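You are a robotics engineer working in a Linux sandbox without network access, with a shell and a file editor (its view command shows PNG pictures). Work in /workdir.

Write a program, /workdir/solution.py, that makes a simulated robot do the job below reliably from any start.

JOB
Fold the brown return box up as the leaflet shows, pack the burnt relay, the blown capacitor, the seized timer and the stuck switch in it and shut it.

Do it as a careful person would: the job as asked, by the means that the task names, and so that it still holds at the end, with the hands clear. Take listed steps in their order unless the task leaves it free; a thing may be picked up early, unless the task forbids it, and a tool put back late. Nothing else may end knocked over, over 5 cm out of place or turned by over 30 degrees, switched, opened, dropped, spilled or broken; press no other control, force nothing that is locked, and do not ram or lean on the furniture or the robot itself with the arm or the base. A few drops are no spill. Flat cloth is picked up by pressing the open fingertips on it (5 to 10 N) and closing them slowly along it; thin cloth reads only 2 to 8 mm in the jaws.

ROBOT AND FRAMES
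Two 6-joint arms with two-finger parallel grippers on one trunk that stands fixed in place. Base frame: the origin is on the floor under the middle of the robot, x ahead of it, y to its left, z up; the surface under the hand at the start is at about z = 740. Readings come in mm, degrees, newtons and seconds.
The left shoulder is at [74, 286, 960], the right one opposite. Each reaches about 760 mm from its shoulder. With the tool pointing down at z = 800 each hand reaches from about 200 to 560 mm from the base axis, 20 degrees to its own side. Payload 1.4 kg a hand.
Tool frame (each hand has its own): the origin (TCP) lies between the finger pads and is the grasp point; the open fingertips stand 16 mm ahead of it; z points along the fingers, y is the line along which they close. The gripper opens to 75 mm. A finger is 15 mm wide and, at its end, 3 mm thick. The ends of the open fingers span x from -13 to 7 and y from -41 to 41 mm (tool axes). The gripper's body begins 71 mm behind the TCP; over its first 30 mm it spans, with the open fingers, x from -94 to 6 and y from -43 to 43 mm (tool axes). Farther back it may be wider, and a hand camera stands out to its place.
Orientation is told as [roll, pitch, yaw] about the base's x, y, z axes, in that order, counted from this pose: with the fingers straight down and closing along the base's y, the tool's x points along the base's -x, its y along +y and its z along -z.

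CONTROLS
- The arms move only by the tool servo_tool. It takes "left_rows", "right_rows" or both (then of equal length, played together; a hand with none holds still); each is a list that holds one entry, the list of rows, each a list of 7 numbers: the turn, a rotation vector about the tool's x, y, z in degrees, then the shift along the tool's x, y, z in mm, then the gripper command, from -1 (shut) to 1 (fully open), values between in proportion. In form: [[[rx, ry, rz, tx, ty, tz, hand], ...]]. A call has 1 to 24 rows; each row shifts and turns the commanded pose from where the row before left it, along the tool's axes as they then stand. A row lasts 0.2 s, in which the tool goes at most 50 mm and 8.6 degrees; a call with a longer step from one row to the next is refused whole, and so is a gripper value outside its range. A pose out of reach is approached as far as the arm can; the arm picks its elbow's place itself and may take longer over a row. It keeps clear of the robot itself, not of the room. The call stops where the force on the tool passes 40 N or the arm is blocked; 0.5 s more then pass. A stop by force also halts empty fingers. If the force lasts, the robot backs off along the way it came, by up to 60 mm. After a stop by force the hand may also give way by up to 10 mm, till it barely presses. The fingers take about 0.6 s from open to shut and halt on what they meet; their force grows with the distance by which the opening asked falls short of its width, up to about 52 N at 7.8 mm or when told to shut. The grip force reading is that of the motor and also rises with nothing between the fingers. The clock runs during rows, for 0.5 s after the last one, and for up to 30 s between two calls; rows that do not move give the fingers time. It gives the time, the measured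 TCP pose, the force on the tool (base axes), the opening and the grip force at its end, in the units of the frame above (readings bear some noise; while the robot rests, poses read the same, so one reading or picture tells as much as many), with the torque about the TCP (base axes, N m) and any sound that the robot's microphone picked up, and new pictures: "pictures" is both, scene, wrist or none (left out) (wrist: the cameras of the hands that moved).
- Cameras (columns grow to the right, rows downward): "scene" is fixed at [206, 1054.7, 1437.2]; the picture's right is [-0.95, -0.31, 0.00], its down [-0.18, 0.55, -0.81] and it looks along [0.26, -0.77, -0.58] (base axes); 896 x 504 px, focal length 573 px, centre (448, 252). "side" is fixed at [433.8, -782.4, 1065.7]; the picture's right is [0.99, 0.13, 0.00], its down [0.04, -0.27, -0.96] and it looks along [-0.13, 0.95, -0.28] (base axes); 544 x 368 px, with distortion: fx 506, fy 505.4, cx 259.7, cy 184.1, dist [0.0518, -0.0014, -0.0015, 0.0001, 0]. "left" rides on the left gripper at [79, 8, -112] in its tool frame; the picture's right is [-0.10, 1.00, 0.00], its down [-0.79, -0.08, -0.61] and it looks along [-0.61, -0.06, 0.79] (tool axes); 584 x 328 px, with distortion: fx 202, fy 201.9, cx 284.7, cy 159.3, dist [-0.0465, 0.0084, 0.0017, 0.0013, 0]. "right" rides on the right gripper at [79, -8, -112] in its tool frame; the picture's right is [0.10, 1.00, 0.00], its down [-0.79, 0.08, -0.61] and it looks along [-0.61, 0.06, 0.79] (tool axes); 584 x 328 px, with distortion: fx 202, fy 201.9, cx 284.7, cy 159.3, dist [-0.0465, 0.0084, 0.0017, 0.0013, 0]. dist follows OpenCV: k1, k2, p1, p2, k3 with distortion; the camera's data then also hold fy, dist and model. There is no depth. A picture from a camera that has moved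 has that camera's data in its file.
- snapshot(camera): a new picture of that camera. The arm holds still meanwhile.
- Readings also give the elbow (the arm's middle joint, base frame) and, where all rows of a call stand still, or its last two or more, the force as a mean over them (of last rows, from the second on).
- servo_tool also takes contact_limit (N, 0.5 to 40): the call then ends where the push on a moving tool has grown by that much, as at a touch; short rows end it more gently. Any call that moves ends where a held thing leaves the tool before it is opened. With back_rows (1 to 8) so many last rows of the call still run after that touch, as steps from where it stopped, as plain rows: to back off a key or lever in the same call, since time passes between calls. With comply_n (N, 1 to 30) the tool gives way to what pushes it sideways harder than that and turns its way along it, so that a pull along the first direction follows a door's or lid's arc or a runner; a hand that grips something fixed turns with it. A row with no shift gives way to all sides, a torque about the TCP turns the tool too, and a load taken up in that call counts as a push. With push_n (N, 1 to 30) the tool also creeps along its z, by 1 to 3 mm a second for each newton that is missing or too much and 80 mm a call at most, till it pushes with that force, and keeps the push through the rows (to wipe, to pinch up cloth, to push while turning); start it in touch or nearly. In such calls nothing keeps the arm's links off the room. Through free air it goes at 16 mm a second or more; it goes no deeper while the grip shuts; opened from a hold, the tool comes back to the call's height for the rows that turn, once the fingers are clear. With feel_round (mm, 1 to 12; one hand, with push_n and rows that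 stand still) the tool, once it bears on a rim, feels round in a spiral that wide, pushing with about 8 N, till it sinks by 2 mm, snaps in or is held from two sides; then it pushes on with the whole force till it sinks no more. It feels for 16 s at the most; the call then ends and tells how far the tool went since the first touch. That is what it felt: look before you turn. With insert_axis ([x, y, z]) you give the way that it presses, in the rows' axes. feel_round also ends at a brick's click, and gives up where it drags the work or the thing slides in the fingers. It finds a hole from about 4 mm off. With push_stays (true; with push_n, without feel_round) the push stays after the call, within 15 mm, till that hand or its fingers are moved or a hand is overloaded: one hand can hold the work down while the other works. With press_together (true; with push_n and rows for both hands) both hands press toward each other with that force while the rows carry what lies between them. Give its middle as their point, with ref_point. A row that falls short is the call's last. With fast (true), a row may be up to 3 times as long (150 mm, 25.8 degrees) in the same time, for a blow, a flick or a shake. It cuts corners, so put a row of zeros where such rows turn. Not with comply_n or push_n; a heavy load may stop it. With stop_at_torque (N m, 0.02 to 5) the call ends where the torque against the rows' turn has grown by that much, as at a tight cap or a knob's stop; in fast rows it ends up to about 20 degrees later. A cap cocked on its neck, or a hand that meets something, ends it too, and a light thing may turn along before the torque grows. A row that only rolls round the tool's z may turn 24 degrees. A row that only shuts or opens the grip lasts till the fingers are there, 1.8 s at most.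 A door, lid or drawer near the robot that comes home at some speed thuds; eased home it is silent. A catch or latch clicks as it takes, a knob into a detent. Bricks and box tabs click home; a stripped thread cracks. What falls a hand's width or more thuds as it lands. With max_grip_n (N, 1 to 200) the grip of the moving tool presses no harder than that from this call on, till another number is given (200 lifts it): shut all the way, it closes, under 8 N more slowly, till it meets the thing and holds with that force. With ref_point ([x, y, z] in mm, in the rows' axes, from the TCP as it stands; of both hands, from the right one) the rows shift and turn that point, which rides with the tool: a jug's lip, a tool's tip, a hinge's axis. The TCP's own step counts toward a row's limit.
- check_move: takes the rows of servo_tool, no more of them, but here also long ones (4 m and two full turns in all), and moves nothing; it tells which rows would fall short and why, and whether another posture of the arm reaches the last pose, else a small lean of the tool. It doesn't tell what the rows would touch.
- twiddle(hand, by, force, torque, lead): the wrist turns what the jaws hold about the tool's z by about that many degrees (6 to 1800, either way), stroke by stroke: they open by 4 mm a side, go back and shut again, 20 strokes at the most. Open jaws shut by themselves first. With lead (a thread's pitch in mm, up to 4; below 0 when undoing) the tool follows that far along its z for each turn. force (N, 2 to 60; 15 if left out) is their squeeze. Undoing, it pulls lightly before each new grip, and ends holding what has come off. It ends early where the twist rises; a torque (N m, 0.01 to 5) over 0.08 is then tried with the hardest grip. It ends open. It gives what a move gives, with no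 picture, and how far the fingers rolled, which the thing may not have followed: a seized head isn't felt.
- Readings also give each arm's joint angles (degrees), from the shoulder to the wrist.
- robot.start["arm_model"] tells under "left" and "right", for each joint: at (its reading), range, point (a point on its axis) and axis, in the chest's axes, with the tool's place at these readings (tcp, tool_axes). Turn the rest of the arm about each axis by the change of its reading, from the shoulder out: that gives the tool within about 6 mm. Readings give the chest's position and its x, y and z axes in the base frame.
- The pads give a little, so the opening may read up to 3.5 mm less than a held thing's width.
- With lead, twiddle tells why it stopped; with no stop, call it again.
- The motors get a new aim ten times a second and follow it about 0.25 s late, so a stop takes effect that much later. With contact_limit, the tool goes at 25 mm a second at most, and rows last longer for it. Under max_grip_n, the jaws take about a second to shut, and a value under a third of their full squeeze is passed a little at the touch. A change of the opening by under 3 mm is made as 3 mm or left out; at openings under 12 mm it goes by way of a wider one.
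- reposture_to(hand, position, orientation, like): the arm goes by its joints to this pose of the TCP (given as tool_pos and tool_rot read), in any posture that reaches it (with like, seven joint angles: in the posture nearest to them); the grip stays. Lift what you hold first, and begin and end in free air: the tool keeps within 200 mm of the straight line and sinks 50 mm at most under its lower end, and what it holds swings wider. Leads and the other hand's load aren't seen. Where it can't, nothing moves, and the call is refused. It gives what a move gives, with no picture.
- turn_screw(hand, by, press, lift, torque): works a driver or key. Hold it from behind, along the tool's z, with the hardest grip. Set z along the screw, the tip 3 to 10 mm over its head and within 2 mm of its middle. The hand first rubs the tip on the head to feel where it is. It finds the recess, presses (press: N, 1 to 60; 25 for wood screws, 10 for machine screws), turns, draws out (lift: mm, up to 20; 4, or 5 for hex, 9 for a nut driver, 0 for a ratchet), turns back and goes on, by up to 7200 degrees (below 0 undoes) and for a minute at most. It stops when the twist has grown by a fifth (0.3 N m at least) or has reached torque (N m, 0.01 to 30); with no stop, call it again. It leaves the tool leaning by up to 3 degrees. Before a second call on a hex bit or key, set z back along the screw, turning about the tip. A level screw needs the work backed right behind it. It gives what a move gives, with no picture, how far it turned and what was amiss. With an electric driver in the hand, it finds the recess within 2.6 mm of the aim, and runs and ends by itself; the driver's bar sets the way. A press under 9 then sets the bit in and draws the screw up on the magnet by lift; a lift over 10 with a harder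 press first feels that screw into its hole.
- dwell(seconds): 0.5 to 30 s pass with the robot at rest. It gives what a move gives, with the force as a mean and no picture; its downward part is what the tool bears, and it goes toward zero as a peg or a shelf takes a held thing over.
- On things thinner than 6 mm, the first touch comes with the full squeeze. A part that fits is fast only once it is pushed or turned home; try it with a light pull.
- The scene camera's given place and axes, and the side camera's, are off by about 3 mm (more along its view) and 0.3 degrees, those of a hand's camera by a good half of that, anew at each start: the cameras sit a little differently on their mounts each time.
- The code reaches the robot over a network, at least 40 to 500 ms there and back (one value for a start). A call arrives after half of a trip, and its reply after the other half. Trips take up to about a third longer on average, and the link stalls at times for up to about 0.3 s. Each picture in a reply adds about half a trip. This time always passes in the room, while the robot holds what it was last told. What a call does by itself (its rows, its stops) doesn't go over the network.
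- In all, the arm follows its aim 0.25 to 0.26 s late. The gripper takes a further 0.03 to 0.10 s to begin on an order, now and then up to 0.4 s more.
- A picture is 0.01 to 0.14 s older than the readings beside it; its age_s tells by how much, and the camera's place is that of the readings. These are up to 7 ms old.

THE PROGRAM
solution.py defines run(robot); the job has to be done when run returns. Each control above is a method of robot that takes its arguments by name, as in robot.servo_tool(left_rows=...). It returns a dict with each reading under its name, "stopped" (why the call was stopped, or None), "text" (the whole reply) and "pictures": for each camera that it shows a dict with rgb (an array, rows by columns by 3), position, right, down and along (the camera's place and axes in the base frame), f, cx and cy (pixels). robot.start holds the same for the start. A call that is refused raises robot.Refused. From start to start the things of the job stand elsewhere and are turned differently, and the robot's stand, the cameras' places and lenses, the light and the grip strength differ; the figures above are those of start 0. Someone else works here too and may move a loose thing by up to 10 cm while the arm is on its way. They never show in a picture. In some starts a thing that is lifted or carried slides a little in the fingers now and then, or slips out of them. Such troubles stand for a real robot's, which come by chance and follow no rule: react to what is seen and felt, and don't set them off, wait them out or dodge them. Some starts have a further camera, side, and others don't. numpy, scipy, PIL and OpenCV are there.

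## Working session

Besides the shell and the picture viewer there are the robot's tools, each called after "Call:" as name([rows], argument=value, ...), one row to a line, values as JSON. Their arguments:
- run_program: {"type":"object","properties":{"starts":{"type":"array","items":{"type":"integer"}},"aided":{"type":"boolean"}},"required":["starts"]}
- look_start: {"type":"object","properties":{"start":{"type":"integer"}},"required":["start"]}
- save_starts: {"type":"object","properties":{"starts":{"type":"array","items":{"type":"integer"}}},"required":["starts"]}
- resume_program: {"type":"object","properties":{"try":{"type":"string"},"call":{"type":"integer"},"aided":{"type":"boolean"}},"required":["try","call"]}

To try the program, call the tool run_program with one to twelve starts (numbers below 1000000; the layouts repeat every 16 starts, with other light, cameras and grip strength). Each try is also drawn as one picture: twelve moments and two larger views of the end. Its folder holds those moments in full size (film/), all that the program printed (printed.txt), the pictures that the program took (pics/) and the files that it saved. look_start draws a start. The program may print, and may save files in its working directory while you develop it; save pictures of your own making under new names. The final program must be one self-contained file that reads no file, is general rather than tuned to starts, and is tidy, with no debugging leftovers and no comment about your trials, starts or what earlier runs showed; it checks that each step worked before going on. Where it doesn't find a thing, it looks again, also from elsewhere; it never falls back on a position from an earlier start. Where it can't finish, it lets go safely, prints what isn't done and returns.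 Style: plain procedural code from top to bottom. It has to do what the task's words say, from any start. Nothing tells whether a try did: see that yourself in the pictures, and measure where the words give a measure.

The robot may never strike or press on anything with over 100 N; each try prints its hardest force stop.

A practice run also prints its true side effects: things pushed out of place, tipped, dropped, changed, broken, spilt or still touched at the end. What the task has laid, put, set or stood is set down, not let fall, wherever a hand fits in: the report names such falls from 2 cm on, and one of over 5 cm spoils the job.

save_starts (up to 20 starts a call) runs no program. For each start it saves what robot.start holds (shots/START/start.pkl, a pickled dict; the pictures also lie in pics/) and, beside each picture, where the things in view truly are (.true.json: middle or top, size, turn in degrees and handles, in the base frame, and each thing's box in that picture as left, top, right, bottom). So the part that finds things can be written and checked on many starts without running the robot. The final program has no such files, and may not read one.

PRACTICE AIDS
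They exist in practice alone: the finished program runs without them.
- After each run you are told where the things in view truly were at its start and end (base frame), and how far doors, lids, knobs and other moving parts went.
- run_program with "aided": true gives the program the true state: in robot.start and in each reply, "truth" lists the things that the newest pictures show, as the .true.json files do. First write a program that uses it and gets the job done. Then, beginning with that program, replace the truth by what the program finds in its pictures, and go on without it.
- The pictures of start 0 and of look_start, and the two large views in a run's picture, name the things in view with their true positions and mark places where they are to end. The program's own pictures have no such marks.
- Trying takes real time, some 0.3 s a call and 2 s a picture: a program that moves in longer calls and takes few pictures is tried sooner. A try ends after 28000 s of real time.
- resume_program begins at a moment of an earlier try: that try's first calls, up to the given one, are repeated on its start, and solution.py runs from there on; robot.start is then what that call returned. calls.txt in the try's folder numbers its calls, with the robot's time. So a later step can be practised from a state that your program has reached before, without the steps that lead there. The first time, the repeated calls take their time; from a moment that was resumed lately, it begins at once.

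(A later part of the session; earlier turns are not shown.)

```bash
cd /workdir; sed -n 1,330p p/e_fold.py
```

```text
# ---------------------------------------------------------------- ways of handling the card

def crease(middle, out, up=UP):
    """A crease by a point of it, the way out along its flat panel, and the way in which that folds."""
    return SimpleNamespace(middle=middle, out=out, up=up, axis=np.cross(out, up), swing=np.eye(3))


def ray(K, a):
    return K.out * cos(a) + K.up * sin(a)


def arc(K, a, r):
    return K.middle + r * ray(K, a)


def polar(K, point):
    x, y = np.array([K.out, K.up]) @ (point - K.middle)
    return wrap(heading((x, y)) - 90) + 90, np.hypot(x, y)


def poise(hand, u, v, toward, work, lean=26, above=60):
    """Brings a hand over a point that it is to hold down, and the other to its place, axes and opening for work."""
    place = at(u, v, 3)
    R = across(hand, place, toward, lean, toward)
    R = swing_to_reach(hand, toward, [(place + 90 * UP, R), (place + 30 * toward, R)]) @ R
    go_both(**{hand: (place + above * UP, R, 0), OTHER[hand]: work})
    look(hand)
    return at(u, v, 3), R


def take_wall(hand, u, v, R, newtons):
    """Grips a side wall. Gives the tool axes that it is held with."""
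    before = S.heading
    go(hand, at(u, v, 28) - 50 * R[:, 2], R, 40)
    look(hand)
    place, R = at(u, v, 28), turn(UP, S.heading - before) @ R
    ahead = lag(hand)
    move(hand, [to(place + ahead - 35 * R[:, 2], R), to(place + ahead)], step=15)
    settle(hand, place)
    if not 0.8 < grip(hand, newtons) < 5 or tip(hand)[2] > place[2] + 10:
        raise Trouble('the %s hand missed the side wall' % hand)
    return R


def walls_up():
    return [side for side in HANDS[::-1] if fold(side + ' side') > 70]


def slide(station):
    """Draws the box over the table by a side wall."""
    for hand, side, v in product(HANDS[::-1], walls_up(), (0, -35, 35)):
        point, R = np.array([91.5 * SIGN[side], v]), across(hand, at(91.5 * SIGN[side], v), S.U)
        path = sliding_path(point, R, station)
        if all(reaches(hand, place + z * UP, Q) for place, Q in path for z in (0, 60)):
            break
    else:
        raise Trouble('the box is out of reach')
    rest(OTHER[hand])
    path = sliding_path(point, take_wall(hand, *point, R, 30), station)
    ahead = lag(hand) * UP
    move(hand, [to(place + ahead, Q) for place, Q in path[1:]], step=16, swing=5)
    settle(hand, path[-1][0])
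    held = opening(hand) > 0.8
    release(hand, 30, 55 * UP)
    believe(np.r_[station[:2], S.fit[2:FOLDS], station[2], S.fit[FOLDS + 1:]])
    if not held:
        raise Trouble('the box slipped from the %s hand' % hand)
    look(hand, 14, 5)


def sliding_path(point, R, station):
    """Places and axes for a hand that holds a point (u, v) of the box while that goes to a station."""
    change = station - box_pose()
    change[2] = wrap(change[2])
    return [(np.array([*placed(box_pose() + k * change, point), S.origin[2] + 28]), turn(UP, k * change[2]) @ R)
            for k in np.linspace(0, 1, 7)]


def bring(station):
    """Gets the box to a station unless it is there."""
    for _ in range(3):
        if misplaced(box_pose(), station) < 1.5:
            return
        slide(station) if walls_up() else push_blank()
    raise Trouble('the box would not go into place')


def finger(hand, K, a):
    """Tool axes for pushing a panel over with the shut fingers. They turn with it, so as to bear on its edge."""
    return turn(K.axis, -np.interp(a, [36, 65, 100, 130], [48, 20, -6, 12])) @ K.swing @ across(hand, K.middle, K.out)


def sweeping_start(hand, K, length, pitch=0):
    """Sets the swing that a hand needs all through folding a panel. Gives the place, axes and opening to start at."""
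    for swing in sorted(range(-40, 41, 5), key=abs):
        K.swing = turn(S.U, pitch) @ turn(K.out, swing)
        if all(reaches(hand, arc(K, a, length + r), finger(hand, K, a)) for a, r in ((8, 25), (35, 70), (100, 0), (160, 25))):
            return arc(K, 0, length + 28) + 65 * UP, finger(hand, K, 0), 0
    raise Trouble('the %s hand cannot reach its work' % hand)


def get_under(hand, K, length, depth=10):
    """Feels for the table beside a panel, then slips the shut fingertips under its edge."""
    R, ahead = finger(hand, K, 0), lag(hand) * [1, 1, 0]
    spot = arc(K, 0, length + 22) + ahead
    move(hand, [to(spot + 15 * UP), pressing(hand, spot, R, -3 * UP)], step=14)
    K.middle[2] = tip(hand)[2]
    move(hand, [to(arc(K, 0, length + 22) + ahead + 2 * UP, R), to(arc(K, 0, length + 4) + 2 * UP),
                to(arc(K, 0, length - depth - 5) + 3 * UP)], step=12)


def sweep(hand, K, length, stands, press):
    """Pushes a panel that stands at an angle on round its crease, presses it flat if told to, and lets it come back.

    The arm is soft, so it is led ahead of the panel; the holding hand tells how far the card gives way."""
    push, lever = 3.8 if stands < 40 else 1.5, length - 12
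    peak = np.interp(stands, [40, 58, 70], [116, 122, 108]) if press else 100
    middle, held = K.middle, tip(OTHER[hand])
    a, r = polar(K, tip(hand))
    for _ in range(14):
        b = min(a + 30, peak + 4)
        radius = lever if b > 90 else r + np.clip(lever - max(60 - b, 0) / 7 - r, -5.5, 10)
        place, onward = K.middle + radius * (cos(b) * K.out + sin(min(b, 80)) * UP), ray(K, np.clip(b + 90, 126, 173))
        move(hand, [pressing(hand, place, finger(hand, K, b), push * onward)], step=20)
        push = np.clip(push + 0.11 * (place - tip(hand)) @ onward, 1, 12)
        K.middle = middle + K.out * (K.out @ (tip(OTHER[hand]) - held))
        a, r = polar(K, tip(hand))
        if a > peak - 8 or r > length + 8:
            break
    R = finger(hand, K, a)
    if a > 60 and r > length + 1:
        path = [to(tip(hand) + 45 * UP, R)]
    else:
        if press and a > 90:
            a, R = 165, finger(hand, K, 165)
            move(hand, [pressing(hand, arc(K, b, lever), R, (push + share * (press - push)) * ray(K, b + 92))
                        for b, share in ((135, 0.1), (152, 0.3), (a, 1))], step=14)
        path = [to(arc(K, b, lever), R) for b in np.linspace(a, 0.42 * a, 5)] + [to(arc(K, 0.42 * a, length + 25))]
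    move(hand, path + [to(K.middle + 35 * K.out + 105 * UP)], step=20)


def rock(end):
    """Gives the front wall (end -1) or the back wall (1) its first bend by rocking the tray over that crease."""
    for hand, s in product(HANDS[::-1], (-1, 1)):
        R = turn(S.U, 24 * end) @ across(hand, at(91.5 * s, 35 * end), S.U)
        if all(reaches(hand, *rocked(91.5 * s, end, R, a)) for a in (-8, 0, 58)):
            break
    else:
        raise Trouble('the box is out of reach')
    rest(OTHER[hand])
    R = take_wall(hand, 91.5 * s, 35 * end, R, 50)
    move(hand, [pressing(hand, *rocked(91.5 * s, end, R, a), -9 * min(1, a / 14) * UP) for a in (14, 28, 42, 55)], step=20)
    move(hand, [to(*rocked(91.5 * s, end, R, a)) for a in (36, 18, 0)], step=20)
    release(hand, 30, -55 * R[:, 2])


def rocked(u, end, R, a):
    T, pivot = turn(S.U, -a * end), at(0, 81.6 * end)
    return pivot + T @ (at(u, 35 * end, 28) - pivot), T @ R


# ---------------------------------------------------------------- the sides and their ears

def edge_axes(hand, K, lean, corner):
    """Tool axes for lifting the blank's far edge; with corner, that end of the fingertip is lowest and leads."""
    R, end = across(hand, arc(K, 0, 212), K.out, lean), S.V * np.sign(corner)
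    return turn(np.cross(UP, end), abs(corner)) @ turn(np.cross(K.out, end), abs(corner)) @ R if corner else R


def lift_edge(hand, K, R, push):
    """Lifts the flat blank by its edge, which clings to a finger's pad. Tells whether that held."""
    ref = pad(R, K.out, 70)
    spot = arc(K, 0, 247) + lag(hand) * [1, 1, 0]
    move(hand, [to(spot + 18 * UP, R), pressing(hand, spot, R, -4 * UP, ref)], ref, step=14)
    K.middle[2] = tip(hand, ref)[2]
    move(hand, [pressing(hand, arc(K, 0, 232), R, -n * K.out - 5 * UP, ref) for n in (3, push)], ref, step=10)
    r, path = polar(K, tip(hand, ref))[1], []
    for a in (0, 3, 6, 10, 16, 25, 35, 45, 56, 42, 28):
        Q = turn(K.axis, 0.7 * a) @ R
        Q = swing_to_reach(hand, Q[:, 1], [(arc(K, a, r - 40), Q)], ref, 70) @ Q
        path.append(pressing(hand, arc(K, a, r), Q, ray(K, a + 90) - push * ray(K, a), ref))
    for part in (path[:6], path[6:9]):
        move(hand, part, ref, step=20)
        if polar(K, tip(hand, ref))[1] < r - 4.5 * push:
            move(hand, [to(arc(K, 25, r + 30), R), to(arc(K, 0, 250) + 50 * UP)], ref)
            return False
    move(hand, path[9:] + [to(arc(K, 27, r + 22), R), to(arc(K, 22, r + 50))], ref)
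    return True


def bend_side(side):
    """Gives a side wall its first bend: one hand holds it down, the other tilts the rest of the blank up."""
    s, hand, name = SIGN[side], OTHER[side], side + ' side'
    bring(FLAT_STATION)
    inward = -s * S.U
    R = across(hand, at(-120 * s, 0), inward, 5)
    pin(side, *poise(side, 116 * s, 20, inward, (at(-120 * s, 0, 60), R, 70), 35, 45), 20, 3 * inward)
    look(hand)
    K = crease(at(91.5 * s, 0), -s * S.U)
    for lean, corner, push in ((5, 7, 6), (5, -7, 6), (16, 0, 6), (10, 7, 9), (10, -7, 9)):
        if lift_edge(hand, K, edge_axes(hand, K, lean, corner), push):
            break
    unpin(side)
    expect(name, 16)
    look(side, 14, 4, [(name, 0, 36)])
    if fold(name) < 9:
        raise Trouble('the %s did not bend' % name)


def raise_side(side):
    """Folds a side wall far over, so that it springs back to upright."""
    s, holder, name = SIGN[side], OTHER[side], side + ' side'
    bring(FLAT_STATION)
    for press in (27, 31, 34):
        K = crease(at(91.5 * s, 0, 1.5), s * S.U)
        pin(holder, *poise(holder, -40 * s, 0, K.out, sweeping_start(side, K, 49)), 22, 4 * K.out)
        look(side)
        K.middle = at(91.5 * s, 0, 1.5)
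        get_under(side, K, 49)
        sweep(side, K, 49, fold(name), press)
        unpin(holder)
        expect(name, 86)
        for end in ('front', 'back'):
            expect('%s %s ear' % (side, end), -25)
        go(holder, at(25 * s, -20, 105), upright(S.heading))
        look(holder, unsure=[(name, 0, 112), (side + ' front ear', -60, 10), (side + ' back ear', -60, 10)])
        if fold(name) > 83:
            return
    if fold(name) < 78:
        raise Trouble('the %s does not stand' % name)


def ear_crease(side, end):
    s = SIGN[side]
    K = crease(at(91.5 * s, 78.3 * end, 28), end * S.V, -s * S.U)
    K.swing = swing_to_reach(side, S.U, [(arc(K, a, 42) + 52 * UP, ear_axes(K, a)) for a in (-30, 0, 50)])
    return K


def ear_axes(K, a):
    return turn(K.axis, a) @ K.swing @ upright(S.heading)


def swing_ear(hand, K, start):
    """Grips an ear and turns it inward."""
    R, ahead = ear_axes(K, max(start, -30)), lag(hand)
    move(hand, [to(arc(K, start, 38) + ahead + 35 * UP, R, 50), to(arc(K, start, 38) + ahead)], step=15)
    if 0.8 < grip(hand, 25) < 5:
        move(hand, [pressing(hand, arc(K, a, 38), ear_axes(K, a), 1.5 * ray(K, a + 90))
                    for a in np.linspace(max(start, -30), 68, 8)[1:]], step=12)
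    release(hand, 30, 45 * UP)


def pinch_ear(hand, K, start, lead):
    """Pushes an ear on round with one finger, and pinches it flat against its side wall.

    The finger widens upward, so it meets the ear by lead nearer to the crease than its tip is."""
    R = ear_axes(K, 0)
    ref = pad(R, K.up, 60)
    path = [pressing(hand, arc(K, a, np.interp(a, [start, 70], [50 - lead, 35])) + lead * K.out - 2 * UP, R,
                     (a > start) * 1.5 * ray(K, a + 90), ref) for a in np.linspace(start, 130, 7)]
    move(hand, [to(path[0][0] + 45 * UP, R, 60)], ref, step=30)
    move(hand, path, ref, step=14)
    flat = K.middle - 31 * K.out + 2 * K.up - 3 * UP
    move(hand, [to(flat + lag(hand) * [0.5, 0.5, 0], R, 0, 5), to(None, rows=2)], max_grip_n=30)
    away = flat + 8 * K.up + (42 + lead) * K.out
    move(hand, [to(flat + 8 * K.up + 6 * K.out, R, 50, 3), to(away), to(away + 50 * UP)], step=18)


def fold_ear(side, end):
    s, holder, name = SIGN[side], OTHER[side], side + (' back ear' if end > 0 else ' front ear')
    bring(FLAT_STATION)
    K = ear_crease(side, end)
    work = arc(K, fold(name), 38) + 48 * UP, ear_axes(K, np.clip(fold(name), -30, 0)), 50
    pin(holder, *poise(holder, -42 * s, -25 * end, s * S.U, work))
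    look(side, unsure=[(name, -60, 100)])
    if fold(name) < 10:
        swing_ear(side, ear_crease(side, end), fold(name))
        expect(name, 30)
        look(side, unsure=[(name, -60, 100)])
    if fold(name) >= 5:
        pinch_ear(side, ear_crease(side, end), fold(name) - (35 if end > 0 else 50), 7 if end > 0 else 23)
        expect(name, 88)
        look(side, unsure=[(name, -60, 100)])
    unpin(holder)
    if fold(name) < 80:
        raise Trouble('the %s does not stay in' % name)


# ---------------------------------------------------------------- the front wall

def straddling(K, v, z, gap, lean, push, down, rows=0):
    """A waypoint with the right hand's outer fingertip at v and z from the front crease, pushing in and down."""
    place = K.middle - v * K.out + (z - 1.5) * UP + gap / 2 * (UP * sin(lean) - K.out * cos(lean))
    return pressing('right', place, across('right', K.middle, K.out, lean), -push * K.out - down * UP, TIP, gap, rows)


def roll_front():
    """Stands the front wall up and rolls the inner wall down over the ears, between the fingers."""
    K = crease(at(0, -81.7, 1.5), -S.V)
    R = across('right', K.middle, K.out, 50)
    pin('left', *poise('left', -10, 16, K.out, (arc(K, 0, 130) + 70 * UP, R, 0), 30, 70), 20, 3 * K.out)
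    look('right', unsure=[('front wall', 0, 60)])
    if fold('front wall') < 6:
        raise Trouble('the front wall did not bend')
    K = crease(at(0, -81.7, 1.5), -S.V)
    get_under('right', K, 102)
    move('right', [pressing('right', arc(K, a, np.interp(a, [45, 70], [93, 86])), R, 1.8 * ray(K, a + 90) - (a < 50) * 1.5 * ray(K, a))
                   for a in range(20, 71, 10)], step=14)
    move('right', [straddling(K, *pose) for pose in (
        (-60, 40, 56, 50, 1.5, 0, 4), (-36, 44, 56, 50, 2, 0), (-18, 42, 56, 50, 3, 1), (-3, 36, 56, 50, 4, 2),
        (-3, 35, 46, 36, 4, 3))], step=10, max_grip_n=200)
    for pose in ((34, 34, 32, 4, 5, 3), (33, 28, 22, 4, 9, 3), (30, 28, 0, 3, 12)):
        move('right', [straddling(K, -3, *pose)], step=10)
    for z, down in ((16, 12), (12, 17), (12, 23)):
        if tip('right')[2] > K.middle[2] + 15:
            move('right', [straddling(K, -3, z, 28, 0, 2, down)], step=8)
    for gap in (22, 16, 10):
        move('right', [straddling(K, -3, 12, gap, 0, 1, 0, 2)])
    for name, angle in (('front wall', 52), ('wall top', 56), ('inner wall', 32)):
        expect(name, angle)
    if not 6.5 < grip('right', 25) < 12:
        raise Trouble('the inner wall did not roll in')
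    wall = tip('right') * [1, 1, 0] + (K.middle[2] + 24) * UP
    release('right', 20, wall - tip('right'))
    return wall
```

```bash
cd /workdir; sed -n 330,640p p/e_fold.py
```

```text
def seat_tabs(wall):
    """Holds the doubled wall lightly and pushes it down till both tabs have clicked, then presses its top square."""
    R = across('right', wall, S.V)
    for u, squeeze, push in ((0, 9, 30), (0, 14, 35), (40, 12, 33), (-40, 12, 33)):
        if S.clicks < 2:
            move('right', [to(wall + u * S.U + lag('right'), R)], step=15)
            grip('right', squeeze)
            ahead = lag('right') * [1, 1, 0]
            move('right', [pressing('right', tip('right') + ahead - 0.25 * push * UP, R, -push * UP)], step=5)
            move('right', [to(tip('right') + ahead, R), to(None, gap=20)], step=15)
    release('right', 22 if S.clicks > 1 else 60, 70 * UP)
    unpin('left')
    rest('left')
    if S.clicks < 2:
        raise Trouble('the tabs did not click into their slots')
    for name in ('front wall', 'wall top', 'inner wall', 'left front ear', 'right front ear', 'left side', 'right side'):
        expect(name, 90)
    top, R = wall + 2 * S.V + 28 * UP, across('right', wall, S.U)
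    move('right', [to(top + 18 * UP, R, 40)])
    settle('right', top + 12 * UP)
    ahead = lag('right') * [1, 1, 0]
    move('right', [to(top + ahead), pressing('right', top + ahead, R, -34 * UP)], step=5)
    move('right', [to(top + ahead, R), to(top + 45 * UP)], step=20)


def fold_front():
    bring(MAIN_STATION)
    if fold('front wall') < 10:
        rock(-1)
        expect('front wall', 22)
    S.clicks = 0
    seat_tabs(roll_front())
    look('right', 14, 4)


# ---------------------------------------------------------------- the lid

def bend_back():
    """Bends the back wall a little, so that the lid floats over the table."""
    bring(MAIN_STATION)
    rock(1)
    expect('back wall', 16)
    expect('lid', 1)
    go('right', at(0, 20, 110), upright(S.heading), 75)
    look('right', 14, 4, [('back wall', 0, 36)] + [(side + ' back ear', 60, 100) for side in HANDS])
    if fold('back wall') < 8:
        for side in HANDS:
            if fold(side + ' back ear') < 84:
                fold_ear(side, 1)
        raise Trouble('the back wall did not bend')


def fold_on_lid(hand, name, u, v, out, length, press, pitch):
    """Gets under a panel of the floating lid, holds the lid down with the other hand and folds the panel."""
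    holder = OTHER[hand]
    K = crease(at(u, v, 1.5), out)
    held = poise(holder, -u / 6, 192, out, sweeping_start(hand, K, length, pitch), above=85)
    look(hand)
    K.middle = at(u, v, 1.5)
    get_under(hand, K, length, 20)
    move(hand, [pressing(hand, arc(K, 0, length - 21) + lag(hand) * [1, 1, 0], finger(hand, K, 0), -7 * UP - 1.5 * out)], step=12)
    pin(holder, *held, 22, 4 * out)
    sweep(hand, K, length, fold(name), press)
    unpin(holder)
    expect(name, 90 if press else 50)
    if press:
        place, R = at(0, 160, 105), across(holder, S.origin, out, 12, out)
        go(holder, place, swing_to_reach(holder, out, [(place, R)]) @ R)
    look(holder if press else hand, 10, 3, [(name, 0, 112), ('back wall', 0, 36)])


def fold_wing(side):
    for _ in range(3):
        bring(WING_STATIONS[side])
        fold_on_lid(side, side + ' wing', 86.7 * SIGN[side], 220, SIGN[side] * S.U, 42, 15, 18)
        if fold(side + ' wing') > 85:
            return
    if fold(side + ' wing') < 78:
        raise Trouble('the %s wing does not stand' % side)


def fold_flap():
    """Folds the flap only so far that it stays springy and will hold the lid shut."""
    for _ in range(3):
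        bring(MAIN_STATION)
        fold_on_lid('left', 'flap', 0, 283.7, S.V, 40, 0, 0)
        if fold('flap') > 37:
            return
    raise Trouble('the flap did not fold')


def behind_lid(wall, lid, r, off):
    """The point off the lid's outer face, r from its crease, with the back wall and the lid at these angles."""
    return on_panel('lid', 0, 130.4 + r, -off, {'back wall': wall, 'lid': lid})


def raise_back():
    bring(MAIN_STATION)
    R = across('left', at(0, 200), S.V, 50)
    pin('right', *poise('right', 0, 5, S.V, (at(0, 350, 90), R, 0), 18, 75))
    look('left', unsure=[('back wall', 0, 56)])
    wall, lid = fold('back wall'), fold('lid')
    under = behind_lid(wall, lid, 125, 18)
    under[2] = max(under[2], TABLE + 3)
    move('left', [to(under + 70 * S.V), to(under)], step=20)
    move('left', [to(behind_lid(wall + (90 - wall) * k, lid, 120, 12 - 9 * k)) for k in (0.2, 0.4, 0.6, 0.8, 1)]
         + [to(behind_lid(90, *point)) for point in ((lid, 120, 25), (0, 25, 25), (0, 20, 3), (0, 20, -18))], step=20)
    move('left', [to(at(0, 150, 80)), to(at(0, 280, 90))])
    unpin('right')
    expect('back wall', 30)
    expect('lid', 3)
    look('right', 14, 4, [('back wall', 10, 70), ('lid', 0, 36)])
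    if fold('back wall') < 21:
        raise Trouble('the back wall did not come up')


# ---------------------------------------------------------------- packing and shutting

SLOTS = ((38, 32), (-38, 32), (38, -27), (-38, -27))


def in_tray(place):
    return np.all(np.abs(in_box(place)[:2]) < (90, 80))


def parts_in_box():
    """Where in the box the right hand's camera sees parts."""
    go('right', at(-10, -15, 95), upright(0, 5), 75)
    view = look('right')
    return [in_box(part.place) for part in parts_near(righted(view, S.fit[3:6]), S.origin, 100, PART_TOP + 3)
            if in_tray(part.place)]


def pack_part(part):
    slot = max(SLOTS, key=lambda slot: min(apart(np.array([*slot, 0]), S.packed), 50))
    goal = at(*slot, 3)
    taken = take_part(part, [(goal, S.heading - 90, 25)], S.spots)
    if not taken:
        S.spots.append(part.place)
    elif taken[1] is not goal:
        if put_down(*taken, 65):
            S.spots.append(taken[1])
    elif carry(taken[0], at(*slot, S.level + 68), taken[2], S.level + 68):
        look(taken[0])
        if put_down(taken[0], at(*slot, 3), taken[2], 0):
            S.packed.append(np.array([*slot, 0]))


def pack():
    bring(MAIN_STATION)
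    rest('left')
    S.room_at = lambda place: off_blank(place, box_pose()) > 40
    S.spots, S.parked, S.surveys = S.spots + S.parked, [], 0
    for _ in range(24):
        if not S.spots or len(S.packed) >= len(PARTS) and not S.surveys:
            if len(parts_in_box()) >= len(PARTS) or len(S.packed) >= len(PARTS) and S.surveys:
                return
            S.spots = [spot for spot in survey() if not in_tray(spot)]
            continue
        spot = S.spots.pop()
        seen = [part for part in inspect(spot) if not in_tray(part.place)]
        if seen and not (in_tray(spot) and apart(seen[0].place, S.spots) < 30):
            S.spots = [spot for spot in S.spots if apart(spot, [seen[0].place]) > 30]
            if len(S.packed) >= len(PARTS):
                S.packed = parts_in_box()
            pack_part(seen[0])
        elif in_tray(spot):
            S.packed.append(in_box(spot))
    raise Trouble('only %d of the parts are in the box' % len(S.packed))


def by_hinge(ahead, above):
    return at(0, 81.5 - ahead, 50.4 + above)


def move_both(left, right, left_ref, right_ref, step):
    play({'left': spread('left', left, left_ref, step, 8), 'right': spread('right', right, right_ref, step, 8)})


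def lean_lid_over(L, low):
    """The left hand's open jaws stand the back wall up and tip the lid over the tray, which the right hand stops."""
    R = across('right', at(0, -80), -S.V, 45)
    go_both((at(0, 350, 60), L, 75), (at(0, -140, 75), R, 0))
    look('right', unsure=[('back wall', 10, 90), ('lid', 0, 80)])
    stop = at(0, -86, 28) + lag('right')
    look('left')
    back = at(0, 83, 30)
    move_both([to(back + 200 * S.V)], [to(stop - 25 * S.V), to(stop)], low, TIP, 15)
    move_both([pressing('left', back + v * S.V, L, -2.5 * S.V - down * UP, low) for v, down in ((55, 0), (25, 1), (0, 2))],
              [pressing('right', stop, R, 2 * S.V, rows=10)], low, TIP, 14)
    move_both([pressing('left', tip('left', low), L, -S.V - 2.2 * UP, low)],
              [to(stop, R, rows=2), to(stop - 60 * S.V + 30 * UP), to(stop - 50 * S.V + 95 * UP, R, 30)], low, TIP, 25)
    expect('back wall', 90)
    expect('lid', 62)
    look('right', unsure=[('lid', 46, 82), ('flap', 26, 100)])


def tuck_flap(L, low):
    """The right hand's jaws take the corner between lid and flap, fold the flap in and lower it behind the front wall."""
    R = across('right', at(0, -80), -S.V, 45)
    under = pad(R, -S.V, 30)
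    back, ahead = tip('left', low), lag('right', under)
    move('right', [to(on_panel('flap', 0, 283.7 + 27, lift) + ahead, R) for lift in (-22, -2)], under, step=12)
    for stage in (((162, 34, 0.5, 1), (153, 27, 2, 1)), ((145, 25, 3, 1), (143, 24, 3.5, 1)), ((142, 23, 3.5, 1), (142, 2, 3.5, 3))):
        given = (tip('left', low) - back) @ S.V
        move_both([pressing('left', back, L, -(1 + push) * S.V - (1 + down) * UP, low, rows=4) for _, _, push, down in stage],
                  [pressing('right', by_hinge(x - given, z), R, push * S.V - down * UP, under, rows=4)
                   for x, z, push, down in stage], low, under, 12)
    move_both([pressing('left', back, L, -2 * S.V - 7 * UP, low, rows=3)],
              [to(None, rows=3), to(by_hinge(160, 8), R, rows=4), to(by_hinge(200, 25)), to(by_hinge(190, 70))], low, under, 15)
    believe(np.r_[at(0, given), S.fit[3:]])


def shut_lid():
    if misplaced(box_pose(), MAIN_STATION) > 4:
        bring(MAIN_STATION)
    L = across('left', at(0, 80), S.V, 38)
    low = pad(L, S.V, 75)
    lean_lid_over(L, low)
    tuck_flap(L, low)
    R, rim = across('right', at(0, -67), S.V), at(0, -67, 52)
    go('right', rim + 45 * UP, R, 22, clear=0)
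    ahead = lag('right') * [1, 1, 0]
    move('right', [to(rim + ahead), pressing('right', rim + ahead, R, -10 * UP)], step=8)
    down = tip('right')[2] < rim[2] + 12
    move('left', [to(tip('left', low) + 5 * S.V, L), to(tip('left', low) + 40 * S.V + 60 * UP)], low, step=15)
    move('right', [to(rim + ahead, R), to(rim + 20 * UP, rows=3), to(rim + 95 * UP - 20 * S.V, R, 75)], step=15)
    rest('left')
    expect('lid', 90)
    expect('flap', 88)
    look('right', 14, 4, [('lid', 30, 94), ('back wall', 50, 92)])
    if not down or fold('lid') + fold('back wall') < 164:
        expect('flap', 55)
        raise Trouble('the lid does not stay shut')


# ---------------------------------------------------------------- the job

STEPS = [('find the box', first_look), ('clear the table', clear_table),
         ('bend the left side', bend_side, 'left'), ('bend the right side', bend_side, 'right'),
         ('raise the left side', raise_side, 'left'), ('raise the right side', raise_side, 'right'),
         ('fold in the right front ear', fold_ear, 'right', -1), ('fold in the left front ear', fold_ear, 'left', -1),
         ('fold in the right back ear', fold_ear, 'right', 1), ('fold in the left back ear', fold_ear, 'left', 1),
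         ('fold the front wall', fold_front), ('bend the back wall', bend_back),
         ('fold the right wing', fold_wing, 'right'), ('fold the left wing', fold_wing, 'left'),
         ('fold the flap', fold_flap), ('raise the back wall', raise_back),
         ('pack the parts', pack), ('shut the lid', shut_lid)]
ATTEMPTS = 4


def begin(robot):
    S.robot, S.reply = robot, robot.start
    S.command = {hand: read_pose(hand) for hand in HANDS}
    S.gap = {hand: opening(hand) for hand in HANDS}
    S.twist, S.pinned, S.carrying, S.changed = dict.fromkeys(HANDS, 0), {}, None, []
    S.camera, S.compared, S.offset = 'scene', set(), {camera: np.zeros(3) for camera in ('scene', *HANDS)}
    S.creased = np.zeros(len(PANELS), bool)
    S.spots, S.parked, S.packed, S.missed, S.surveys, S.clicks = [], [], [], [], 0, 0
    S.first_views = [make_view(camera, robot.start['pictures'][camera]) for camera in ('scene', *HANDS)]
    believe(np.r_[430, 130, TABLE, np.zeros(3 + len(PANELS))])


def let_go():
    """Sets down what is carried, and draws both hands back from the box."""
    if S.carrying:
        S.spots.append(S.carrying[1])
        put_down(*S.carrying, 68)
    for hand in sorted(HANDS, key=lambda hand: hand in S.pinned):
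        if hand in S.pinned:
            unpin(hand)
        elif tip(hand)[2] < TABLE + 70:
            S.command[hand] = read_pose(hand)
            release(hand, np.clip(opening(hand) + 12, 25, 75), -70 * read_pose(hand)[1][:, 2])


def carry_out(what, step, *arguments):
    """Does a step, and starts it anew after trouble. Tells whether it got done."""
    S.changed, S.margin = [], 10
    for attempt in range(ATTEMPTS):
        try:
            if attempt:
                let_go()
                find_again()
            step(*arguments)
            return True
        except (Trouble, S.robot.Refused) as trouble:
            print('Trouble when trying to %s: %s.' % (what, trouble))
    return False


def run(robot):
    begin(robot)
    todo = list(STEPS)
    while todo and carry_out(*todo[0]):
        todo.pop(0)
    try:
        let_go()
        for hand in HANDS:
            rest(hand)
    except (Trouble, robot.Refused) as trouble:
        print('The hands could not be drawn back: %s.' % trouble)
    print('Not done: %s.' % ', '.join(step[0] for step in todo) if todo else 'The box is folded, packed and shut.')
```

```bash
cd /workdir; cat p/c_look.py
```

```text
def merit(view, fit):
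    return support(view, fit)[0]


def believable(view, fit):
    _, length, share = support(view, fit)
    return length > 12 and share > 0.65


def search(view, fit, spin, far):
    """Fits, within spin and far of the one given, whose shadows on the table cover most card and least else."""
    cell, half = 5, 76
    x, y = fit[:2] - far - cell * half
    size = 2 * (far + cell * half) + 1
    evidence = sample(view, (2 * view.card - 1) * view.free, table_grid(x, x + size, y, y + size, cell))
    found = []
    for change in np.arange(-spin, spin + 1, 5):
        trial = fit.copy()
        trial[FOLDS] += change
        shape = np.zeros((2 * half + 1, 2 * half + 1), np.uint8)
        for panel, R, t in zip(PANELS, *panel_frames(trial, view.pivot)):
            rays = np.array(panel[4], float) @ R[:, :2].T + t - view.position
            shadow = view.position + rays * ((TABLE - view.position[2]) / np.minimum(rays[:, 2:], -20))
            cv2.fillConvexPoly(shape, np.round((shadow - fit[:3])[:, 1::-1] / cell + half).astype(np.int32), 1)
        pattern = 2.0 * shape - cv2.dilate(shape, np.ones((9, 9)))
        _, score, _, (j, i) = cv2.minMaxLoc(cv2.matchTemplate(evidence, pattern.astype(np.float32), cv2.TM_CCORR))
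        trial[:2] += np.array([i, j]) * cell - far
        found.append((score, trial))
    return [trial for _, trial in sorted(found, key=lambda item: -item[0])[:5]]


def fit_view(view, shift=8, spin=1.5, unsure=()):
    """The best fit of the box near where it is believed to be; unsure gives folds with their ranges."""
    guess = S.fit.copy()
    guess[2:6] = TABLE + S.offset[view.camera][2], 0, 0, S.twist.get(view.camera, 0)
    tilt = (2, 3, 3, 2) if view.camera in HANDS else (1, 0.01, 0.01, 0.01)
    doubt = np.r_[shift, shift, tilt, spin, np.where(S.creased[1:], 3, 0.3)]
    loose = doubt.copy()
    ranges = [(FOLDS + NAMES.index(name), low, high) for name, low, high in unsure]
    for k, low, high in ranges:
        loose[k] = min(8, (high - low) / 4)

    def worth(fit):
        return merit(view, fit) - 0.5 * (((fit - guess) / doubt)[:FOLDS + 1] ** 2).sum() - 0.04 * np.abs(fit - guess).sum()

    def folded(fit, k, a):
        return np.r_[fit[:k], a, fit[k + 1:]]

    starts = [guess] + [folded(guess, k, a) for k, low, high in ranges[:1] for a in np.arange(low + 8, high, 20)]
    fit = max([refine(view, start, start, loose) for start in starts], key=worth)
    if support(view, fit)[2] < 0.88:
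        starts = [guess + np.pad(1.5 * shift * way(a)[:2], (0, len(guess) - 2)) for a in range(45, 360, 90)]
        fit = max([fit] + [refine(view, start, guess, loose) for start in starts], key=worth)
    for k, low, high in ranges:
        fit = max([folded(fit, k, a) for a in (fit[k], *np.arange(low, high + 1, 4))], key=worth)
        guess[k], doubt[k] = fit[k], 5
    return refine(view, fit, guess, doubt, (0.2, 0.1, 0.05)) if unsure else fit


def believe(fit):
    S.fit, S.origin, S.heading = fit, fit[:3], fit[FOLDS]
    S.U, S.V = way(S.heading - 90), way(S.heading)


def go_by(camera):
    """Shifts the believed place of the box to where a camera has it: each camera and its hand are a little off."""
    believe(np.r_[S.fit[:2] + S.offset[camera][:2] - S.offset[S.camera][:2], TABLE + S.offset[camera][2], S.fit[3:]])
    S.camera = camera


def adopt(fit, unsure):
    """Believes a fit's place of the box and, of its folds, those that were in doubt."""
    told = [name in [other for other, _, _ in unsure] for name in NAMES[1:]]
    believe(np.r_[fit[:FOLDS + 1], np.where(told, fit[FOLDS + 1:], S.fit[FOLDS + 1:])])


def locate(view, spin=30, far=130):
    """Looks for the box farther afield in one view, if need be with the last folds otherwise. Tells whether it is there."""
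    go_by(view.camera)
    before = S.fit
    trials = search(view, np.r_[S.fit[:3], 0, 0, 0, S.fit[FOLDS:]], spin, far)
    for unsure in ([], [(name, -60 * ('ear' in name), 112) for name in S.changed])[:1 + bool(S.changed)]:
        fits = []
        for S.fit in trials:
            fits.append(fit_view(view, 10, 4, unsure))
        fit = max(fits, key=lambda f: merit(view, f))
        if believable(view, fit):
            adopt(fit, unsure)
            return True
    believe(before)
    return False


def look(camera, shift=8, spin=1.5, unsure=()):
    """Takes a picture and finds the box as that camera has it; a box far from its place stops the step."""
    view = take_view(camera)
    share = (0.5 if camera in S.compared else 1) * (camera != S.camera)
    shift = shift if camera in S.compared else 16
    go_by(camera)
    before = S.fit
    fit = fit_view(view, shift, spin, unsure)
    if not believable(view, fit):
        if not locate(take_view('scene')):
            raise Trouble('the box was lost from sight')
        go_by(camera)
        fit = fit_view(view, 14, 2, unsure)
    if believable(view, fit):
        adopt(fit, unsure)
    elif unsure or apart(S.origin, [before[:3]]) > 30:
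        raise Trouble('the box is not as it should be')
    else:
        believe(before)
    if apart(S.origin, [before[:3]]) > 25 + 2 * shift:
        raise Trouble('the box has been moved')
    S.offset[camera] += (S.origin - before[:3]) * [share, share, 0]
    S.twist[camera] += 0.5 * (S.fit[5] - S.twist[camera])
    S.compared.add(camera)
    return view


def find_again():
    """Looks for the box from above with each camera in turn."""
    for hand in HANDS:
        unpin(hand)
        rest(hand)
    spin = 40 if fold('back wall') > 20 else 90 if S.creased.any() else 180
    if locate(take_view('scene'), spin, 200):
        return
    for k, hand in product(range(3), HANDS[::-1]):
        go(hand, *lookout(hand, k), clear=200)
        if locate(take_view(hand), spin, 200):
            return
        rest(hand)
    raise Trouble('the box is not to be seen')


def lookout(hand, k=0):
    """A place, axes and opening from which a hand's camera sees much of the table."""
    x, y, lean = ((300, 150, 15), (410, 130, -5), (310, 340, 5))[k]
    return np.array([x, -y * SIGN[hand], TABLE + 210]), upright(0, lean, (-1, 0, 0)), 75


def at(u, v, z=0):
    return S.origin + u * S.U + v * S.V + z * UP


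def in_box(point):
    return np.array([S.U, S.V, UP]) @ (point - S.origin)


def fold(name):
    return S.fit[FOLDS + NAMES.index(name)]


def expect(name, angle):
    S.fit[FOLDS + NAMES.index(name)] = angle
    S.creased[NAMES.index(name)] = True
    S.changed = [other for other in NAMES if other == name or other in S.changed]


def on_panel(name, u, v, lift=0, folds=()):
    """Where a point of the flat blank is now, or would be with some folds at other angles."""
    fit = np.r_[S.fit[:3], 0, 0, 0, S.fit[FOLDS:]]
    for other, angle in dict(folds).items():
        fit[FOLDS + NAMES.index(other)] = angle
    R, t = panel_frames(fit, S.origin)
    return R[NAMES.index(name)] @ [u, v, lift] + t[NAMES.index(name)]


# ---------------------------------------------------------------- finding the parts

PARTS = {'burnt relay': (40, 32, (5, 8)),       # length, width, and the middle as told from the red label
         'blown capacitor': (47, 33, (0, 7)),
         'seized timer': (54, 44, (11, 11)),
         'stuck switch': (42, 26, (0, 0))}
PART_TOP = 20.5


def righted(view, error):
    """The view with its camera turned back by the error found for it."""
    T = Rotation.from_rotvec(np.radians(error)).as_matrix().T
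    return SimpleNamespace(**{**vars(view), 'position': view.pivot + T @ (view.position - view.pivot),
                              'right': T @ view.right, 'down': T @ view.down, 'along': T @ view.along})


def redness(colour):
    red, green, blue = np.moveaxis(colour, -1, 0)
    return (red - green - np.maximum(green - blue, 0)) / (red + green + 0.15)


def red_marks(view, x0, x1, y0, y1, height=PART_TOP):
    """Middle, direction, length and breadth of each red patch at the height of a part's top."""
    grid = table_grid(x0, x1, y0, y1, 1, height)
    red = cv2.GaussianBlur(sample(view, redness(view.colour) * view.free, grid), (0, 0), 1.5)
    cores = red > np.maximum(0.055, 0.5 * cv2.dilate(red, np.ones((25, 25))))
    count, labels, stats, _ = cv2.connectedComponentsWithStats(cores.astype(np.uint8))
    marks = []
    for k in range(1, count):
        if 45 < stats[k, 4] < 750:
            points = grid[labels == k]
            spreads, axes = np.linalg.eigh(np.cov(points[:, :2].T))
            marks.append((points.mean(0), heading(axes[:, 1]), *np.sqrt(12 * np.abs(spreads[::-1]))))
    return marks


def patch(view, image, middle, yaw, xs, ys):
    x, y = np.meshgrid(xs, ys, indexing='ij')
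    return sample(view, image, middle + x[..., None] * way(yaw) + y[..., None] * way(yaw + 90))


def outline_merit(view, middle, yaw, length, width):
    """How well a top of that size, lying there, is marked out by edges and free of them inside."""
    logs = np.log(patch(view, view.colour, middle, yaw, np.arange(-34, 35), np.arange(-34, 35)) + 0.08)
    a, b, total = round(length / 2), round(width / 2), 0
    for image, a, b in ((logs, a, b), (logs.transpose(1, 0, 2), b, a)):
        steps = np.tanh(5 * np.abs(image[3:] - image[:-3]).max(2))[:, 37 - b:32 + b]
        lines = np.percentile(steps, 30, axis=1)
        total += lines[31 - a:35 - a].max() + lines[31 + a:35 + a].max() - lines[37 - a:29 + a].mean()
    return total / 4


def parts_near(view, place, far=130, height=PART_TOP):
    """The parts that a close view shows round a place: name, middle and direction of each."""
    parts = []
    for label, yaw, length, breadth in red_marks(view, place[0] - far, place[0] + far,
                                                 place[1] - far, place[1] + far, height):
        if not (17 < length < 38 and length > 1.5 * breadth):
            continue
        red, _, blue = np.median(patch(view, view.colour, label, yaw, np.arange(-16, 17), [-9, 9]), (0, 1))
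        options = []
        for name, (long, wide, (dx, dy)) in PARTS.items():
            for a in yaw + np.array([0, -5, 5, 180, 175, 185]):
                middle = label + dx * way(a) + dy * way(a + 90)
                dot = redness(patch(view, view.colour, label, a, np.arange(23, 28), np.arange(18, 23))).mean() > 0.1
                sign = {'seized timer': 2 * dot - 1, 'stuck switch': 2 * (blue - red > 0.15 * (blue + red)) - 1}
                options.append((outline_merit(view, middle, a, long, wide) + 0.6 * sign.get(name, 0), name, middle, a))
        score, name, middle, a = max(options, key=lambda option: option[0])
        if score > 0.25:
            parts.append(SimpleNamespace(name=name, place=middle * [1, 1, 0] + TABLE * UP, yaw=a, size=PARTS[name][:2]))
    if height == PART_TOP and apart(place, [part.place for part in parts]) > 35:
        parts += lumps_near(view, place, parts)
    return sorted(parts, key=lambda part: apart(place, [part.place]))


def lumps_near(view, place, parts):
    """Other things of a part's size, found by their sharp edges: after a fall a part may hide its label."""
    plain = view.free * (view.card < 0.7)
    for part in parts:
        corners = [part.place + turn(UP, part.yaw) @ (np.array([part.size[0] / 2 + 3, part.size[1] / 2 + 3, PART_TOP]) * corner)
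                   for corner in product((-1, 1), (-1, 1), (0, 1))]
        cv2.fillConvexPoly(plain, cv2.convexHull(project(view, corners).astype(np.int32)), 0)
    grid = table_grid(max(place[0] - 110, 225), place[0] + 120, max(place[1] - 110, -375), place[1] + 120, 1, 13)
    light = sample(view, view.light, grid)
    (dx, dy), soft = (np.gradient(cv2.GaussianBlur(light, (0, 0), blur)) for blur in (1.2, 4))
    edges = (np.hypot(dx, dy) - 1.2 * np.hypot(*soft) > 0.018) & (cv2.erode(sample(view, plain, grid), np.ones((7, 7))) > 0.99)
    count, labels = cv2.connectedComponents(cv2.dilate(edges.astype(np.uint8), np.ones((11, 11))))
    lumps = []
    for own in (edges & (labels == k) for k in range(1, count)):
        yaw = np.angle(((dx + 1j * dy)[own] ** 4).sum(), deg=True) / 4
        axes = np.array([way(yaw), way(yaw + 90)])
        low, high = np.percentile(grid[own] @ axes.T, [1, 99], axis=0)
        middle, size = (low + high) / 2 @ axes + TABLE * UP, high - low
        if own.sum() > 280 and 20 < min(size) and max(size) < 85 and apart(middle, [part.place for part in parts]) > 38:
            lumps.append(SimpleNamespace(name='fallen part', place=middle, yaw=yaw + 90 * (size[1] > size[0]), size=(54, 47)))
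    return lumps


def spot_parts(views, right_end):
    """Rough places of the parts in distant views."""
    spots = []
    for view in views:
        for middle, _, length, _ in red_marks(view, 130, 780, right_end, 240):
            ring = patch(view, view.colour, middle, 0, [-45, 0, 45], [-45, 0, 45]).reshape(-1, 3)
            plain = (np.ptp(ring, axis=1) < 0.2 * ring.max(1)) & (ring.min(1) > 0.2)
            if length < 40 and plain.sum() >= 3 and on_free_ground(middle):
                spots.append((np.linalg.norm(middle - view.position) / view.f, middle - PART_TOP * UP))
    places = []
    for _, place in sorted(spots, key=lambda spot: spot[0]):
        if all(np.linalg.norm(place - other) > 42 for other in places):
            places.append(place)
    return places


def upright_view(view):
    """A hand camera's view, set right by the box if that is in it."""
    fit = fit_view(view, 14, 0.5)
    return righted(view, fit[3:6]) if believable(view, fit) else view


def on_free_ground(points):
    """Whether points keep out of the far left of the table, where the leaflet stands, or within the blank's first place."""
    return (points[..., None, :2] <= S.bounds).all(-1).any(-1)
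```

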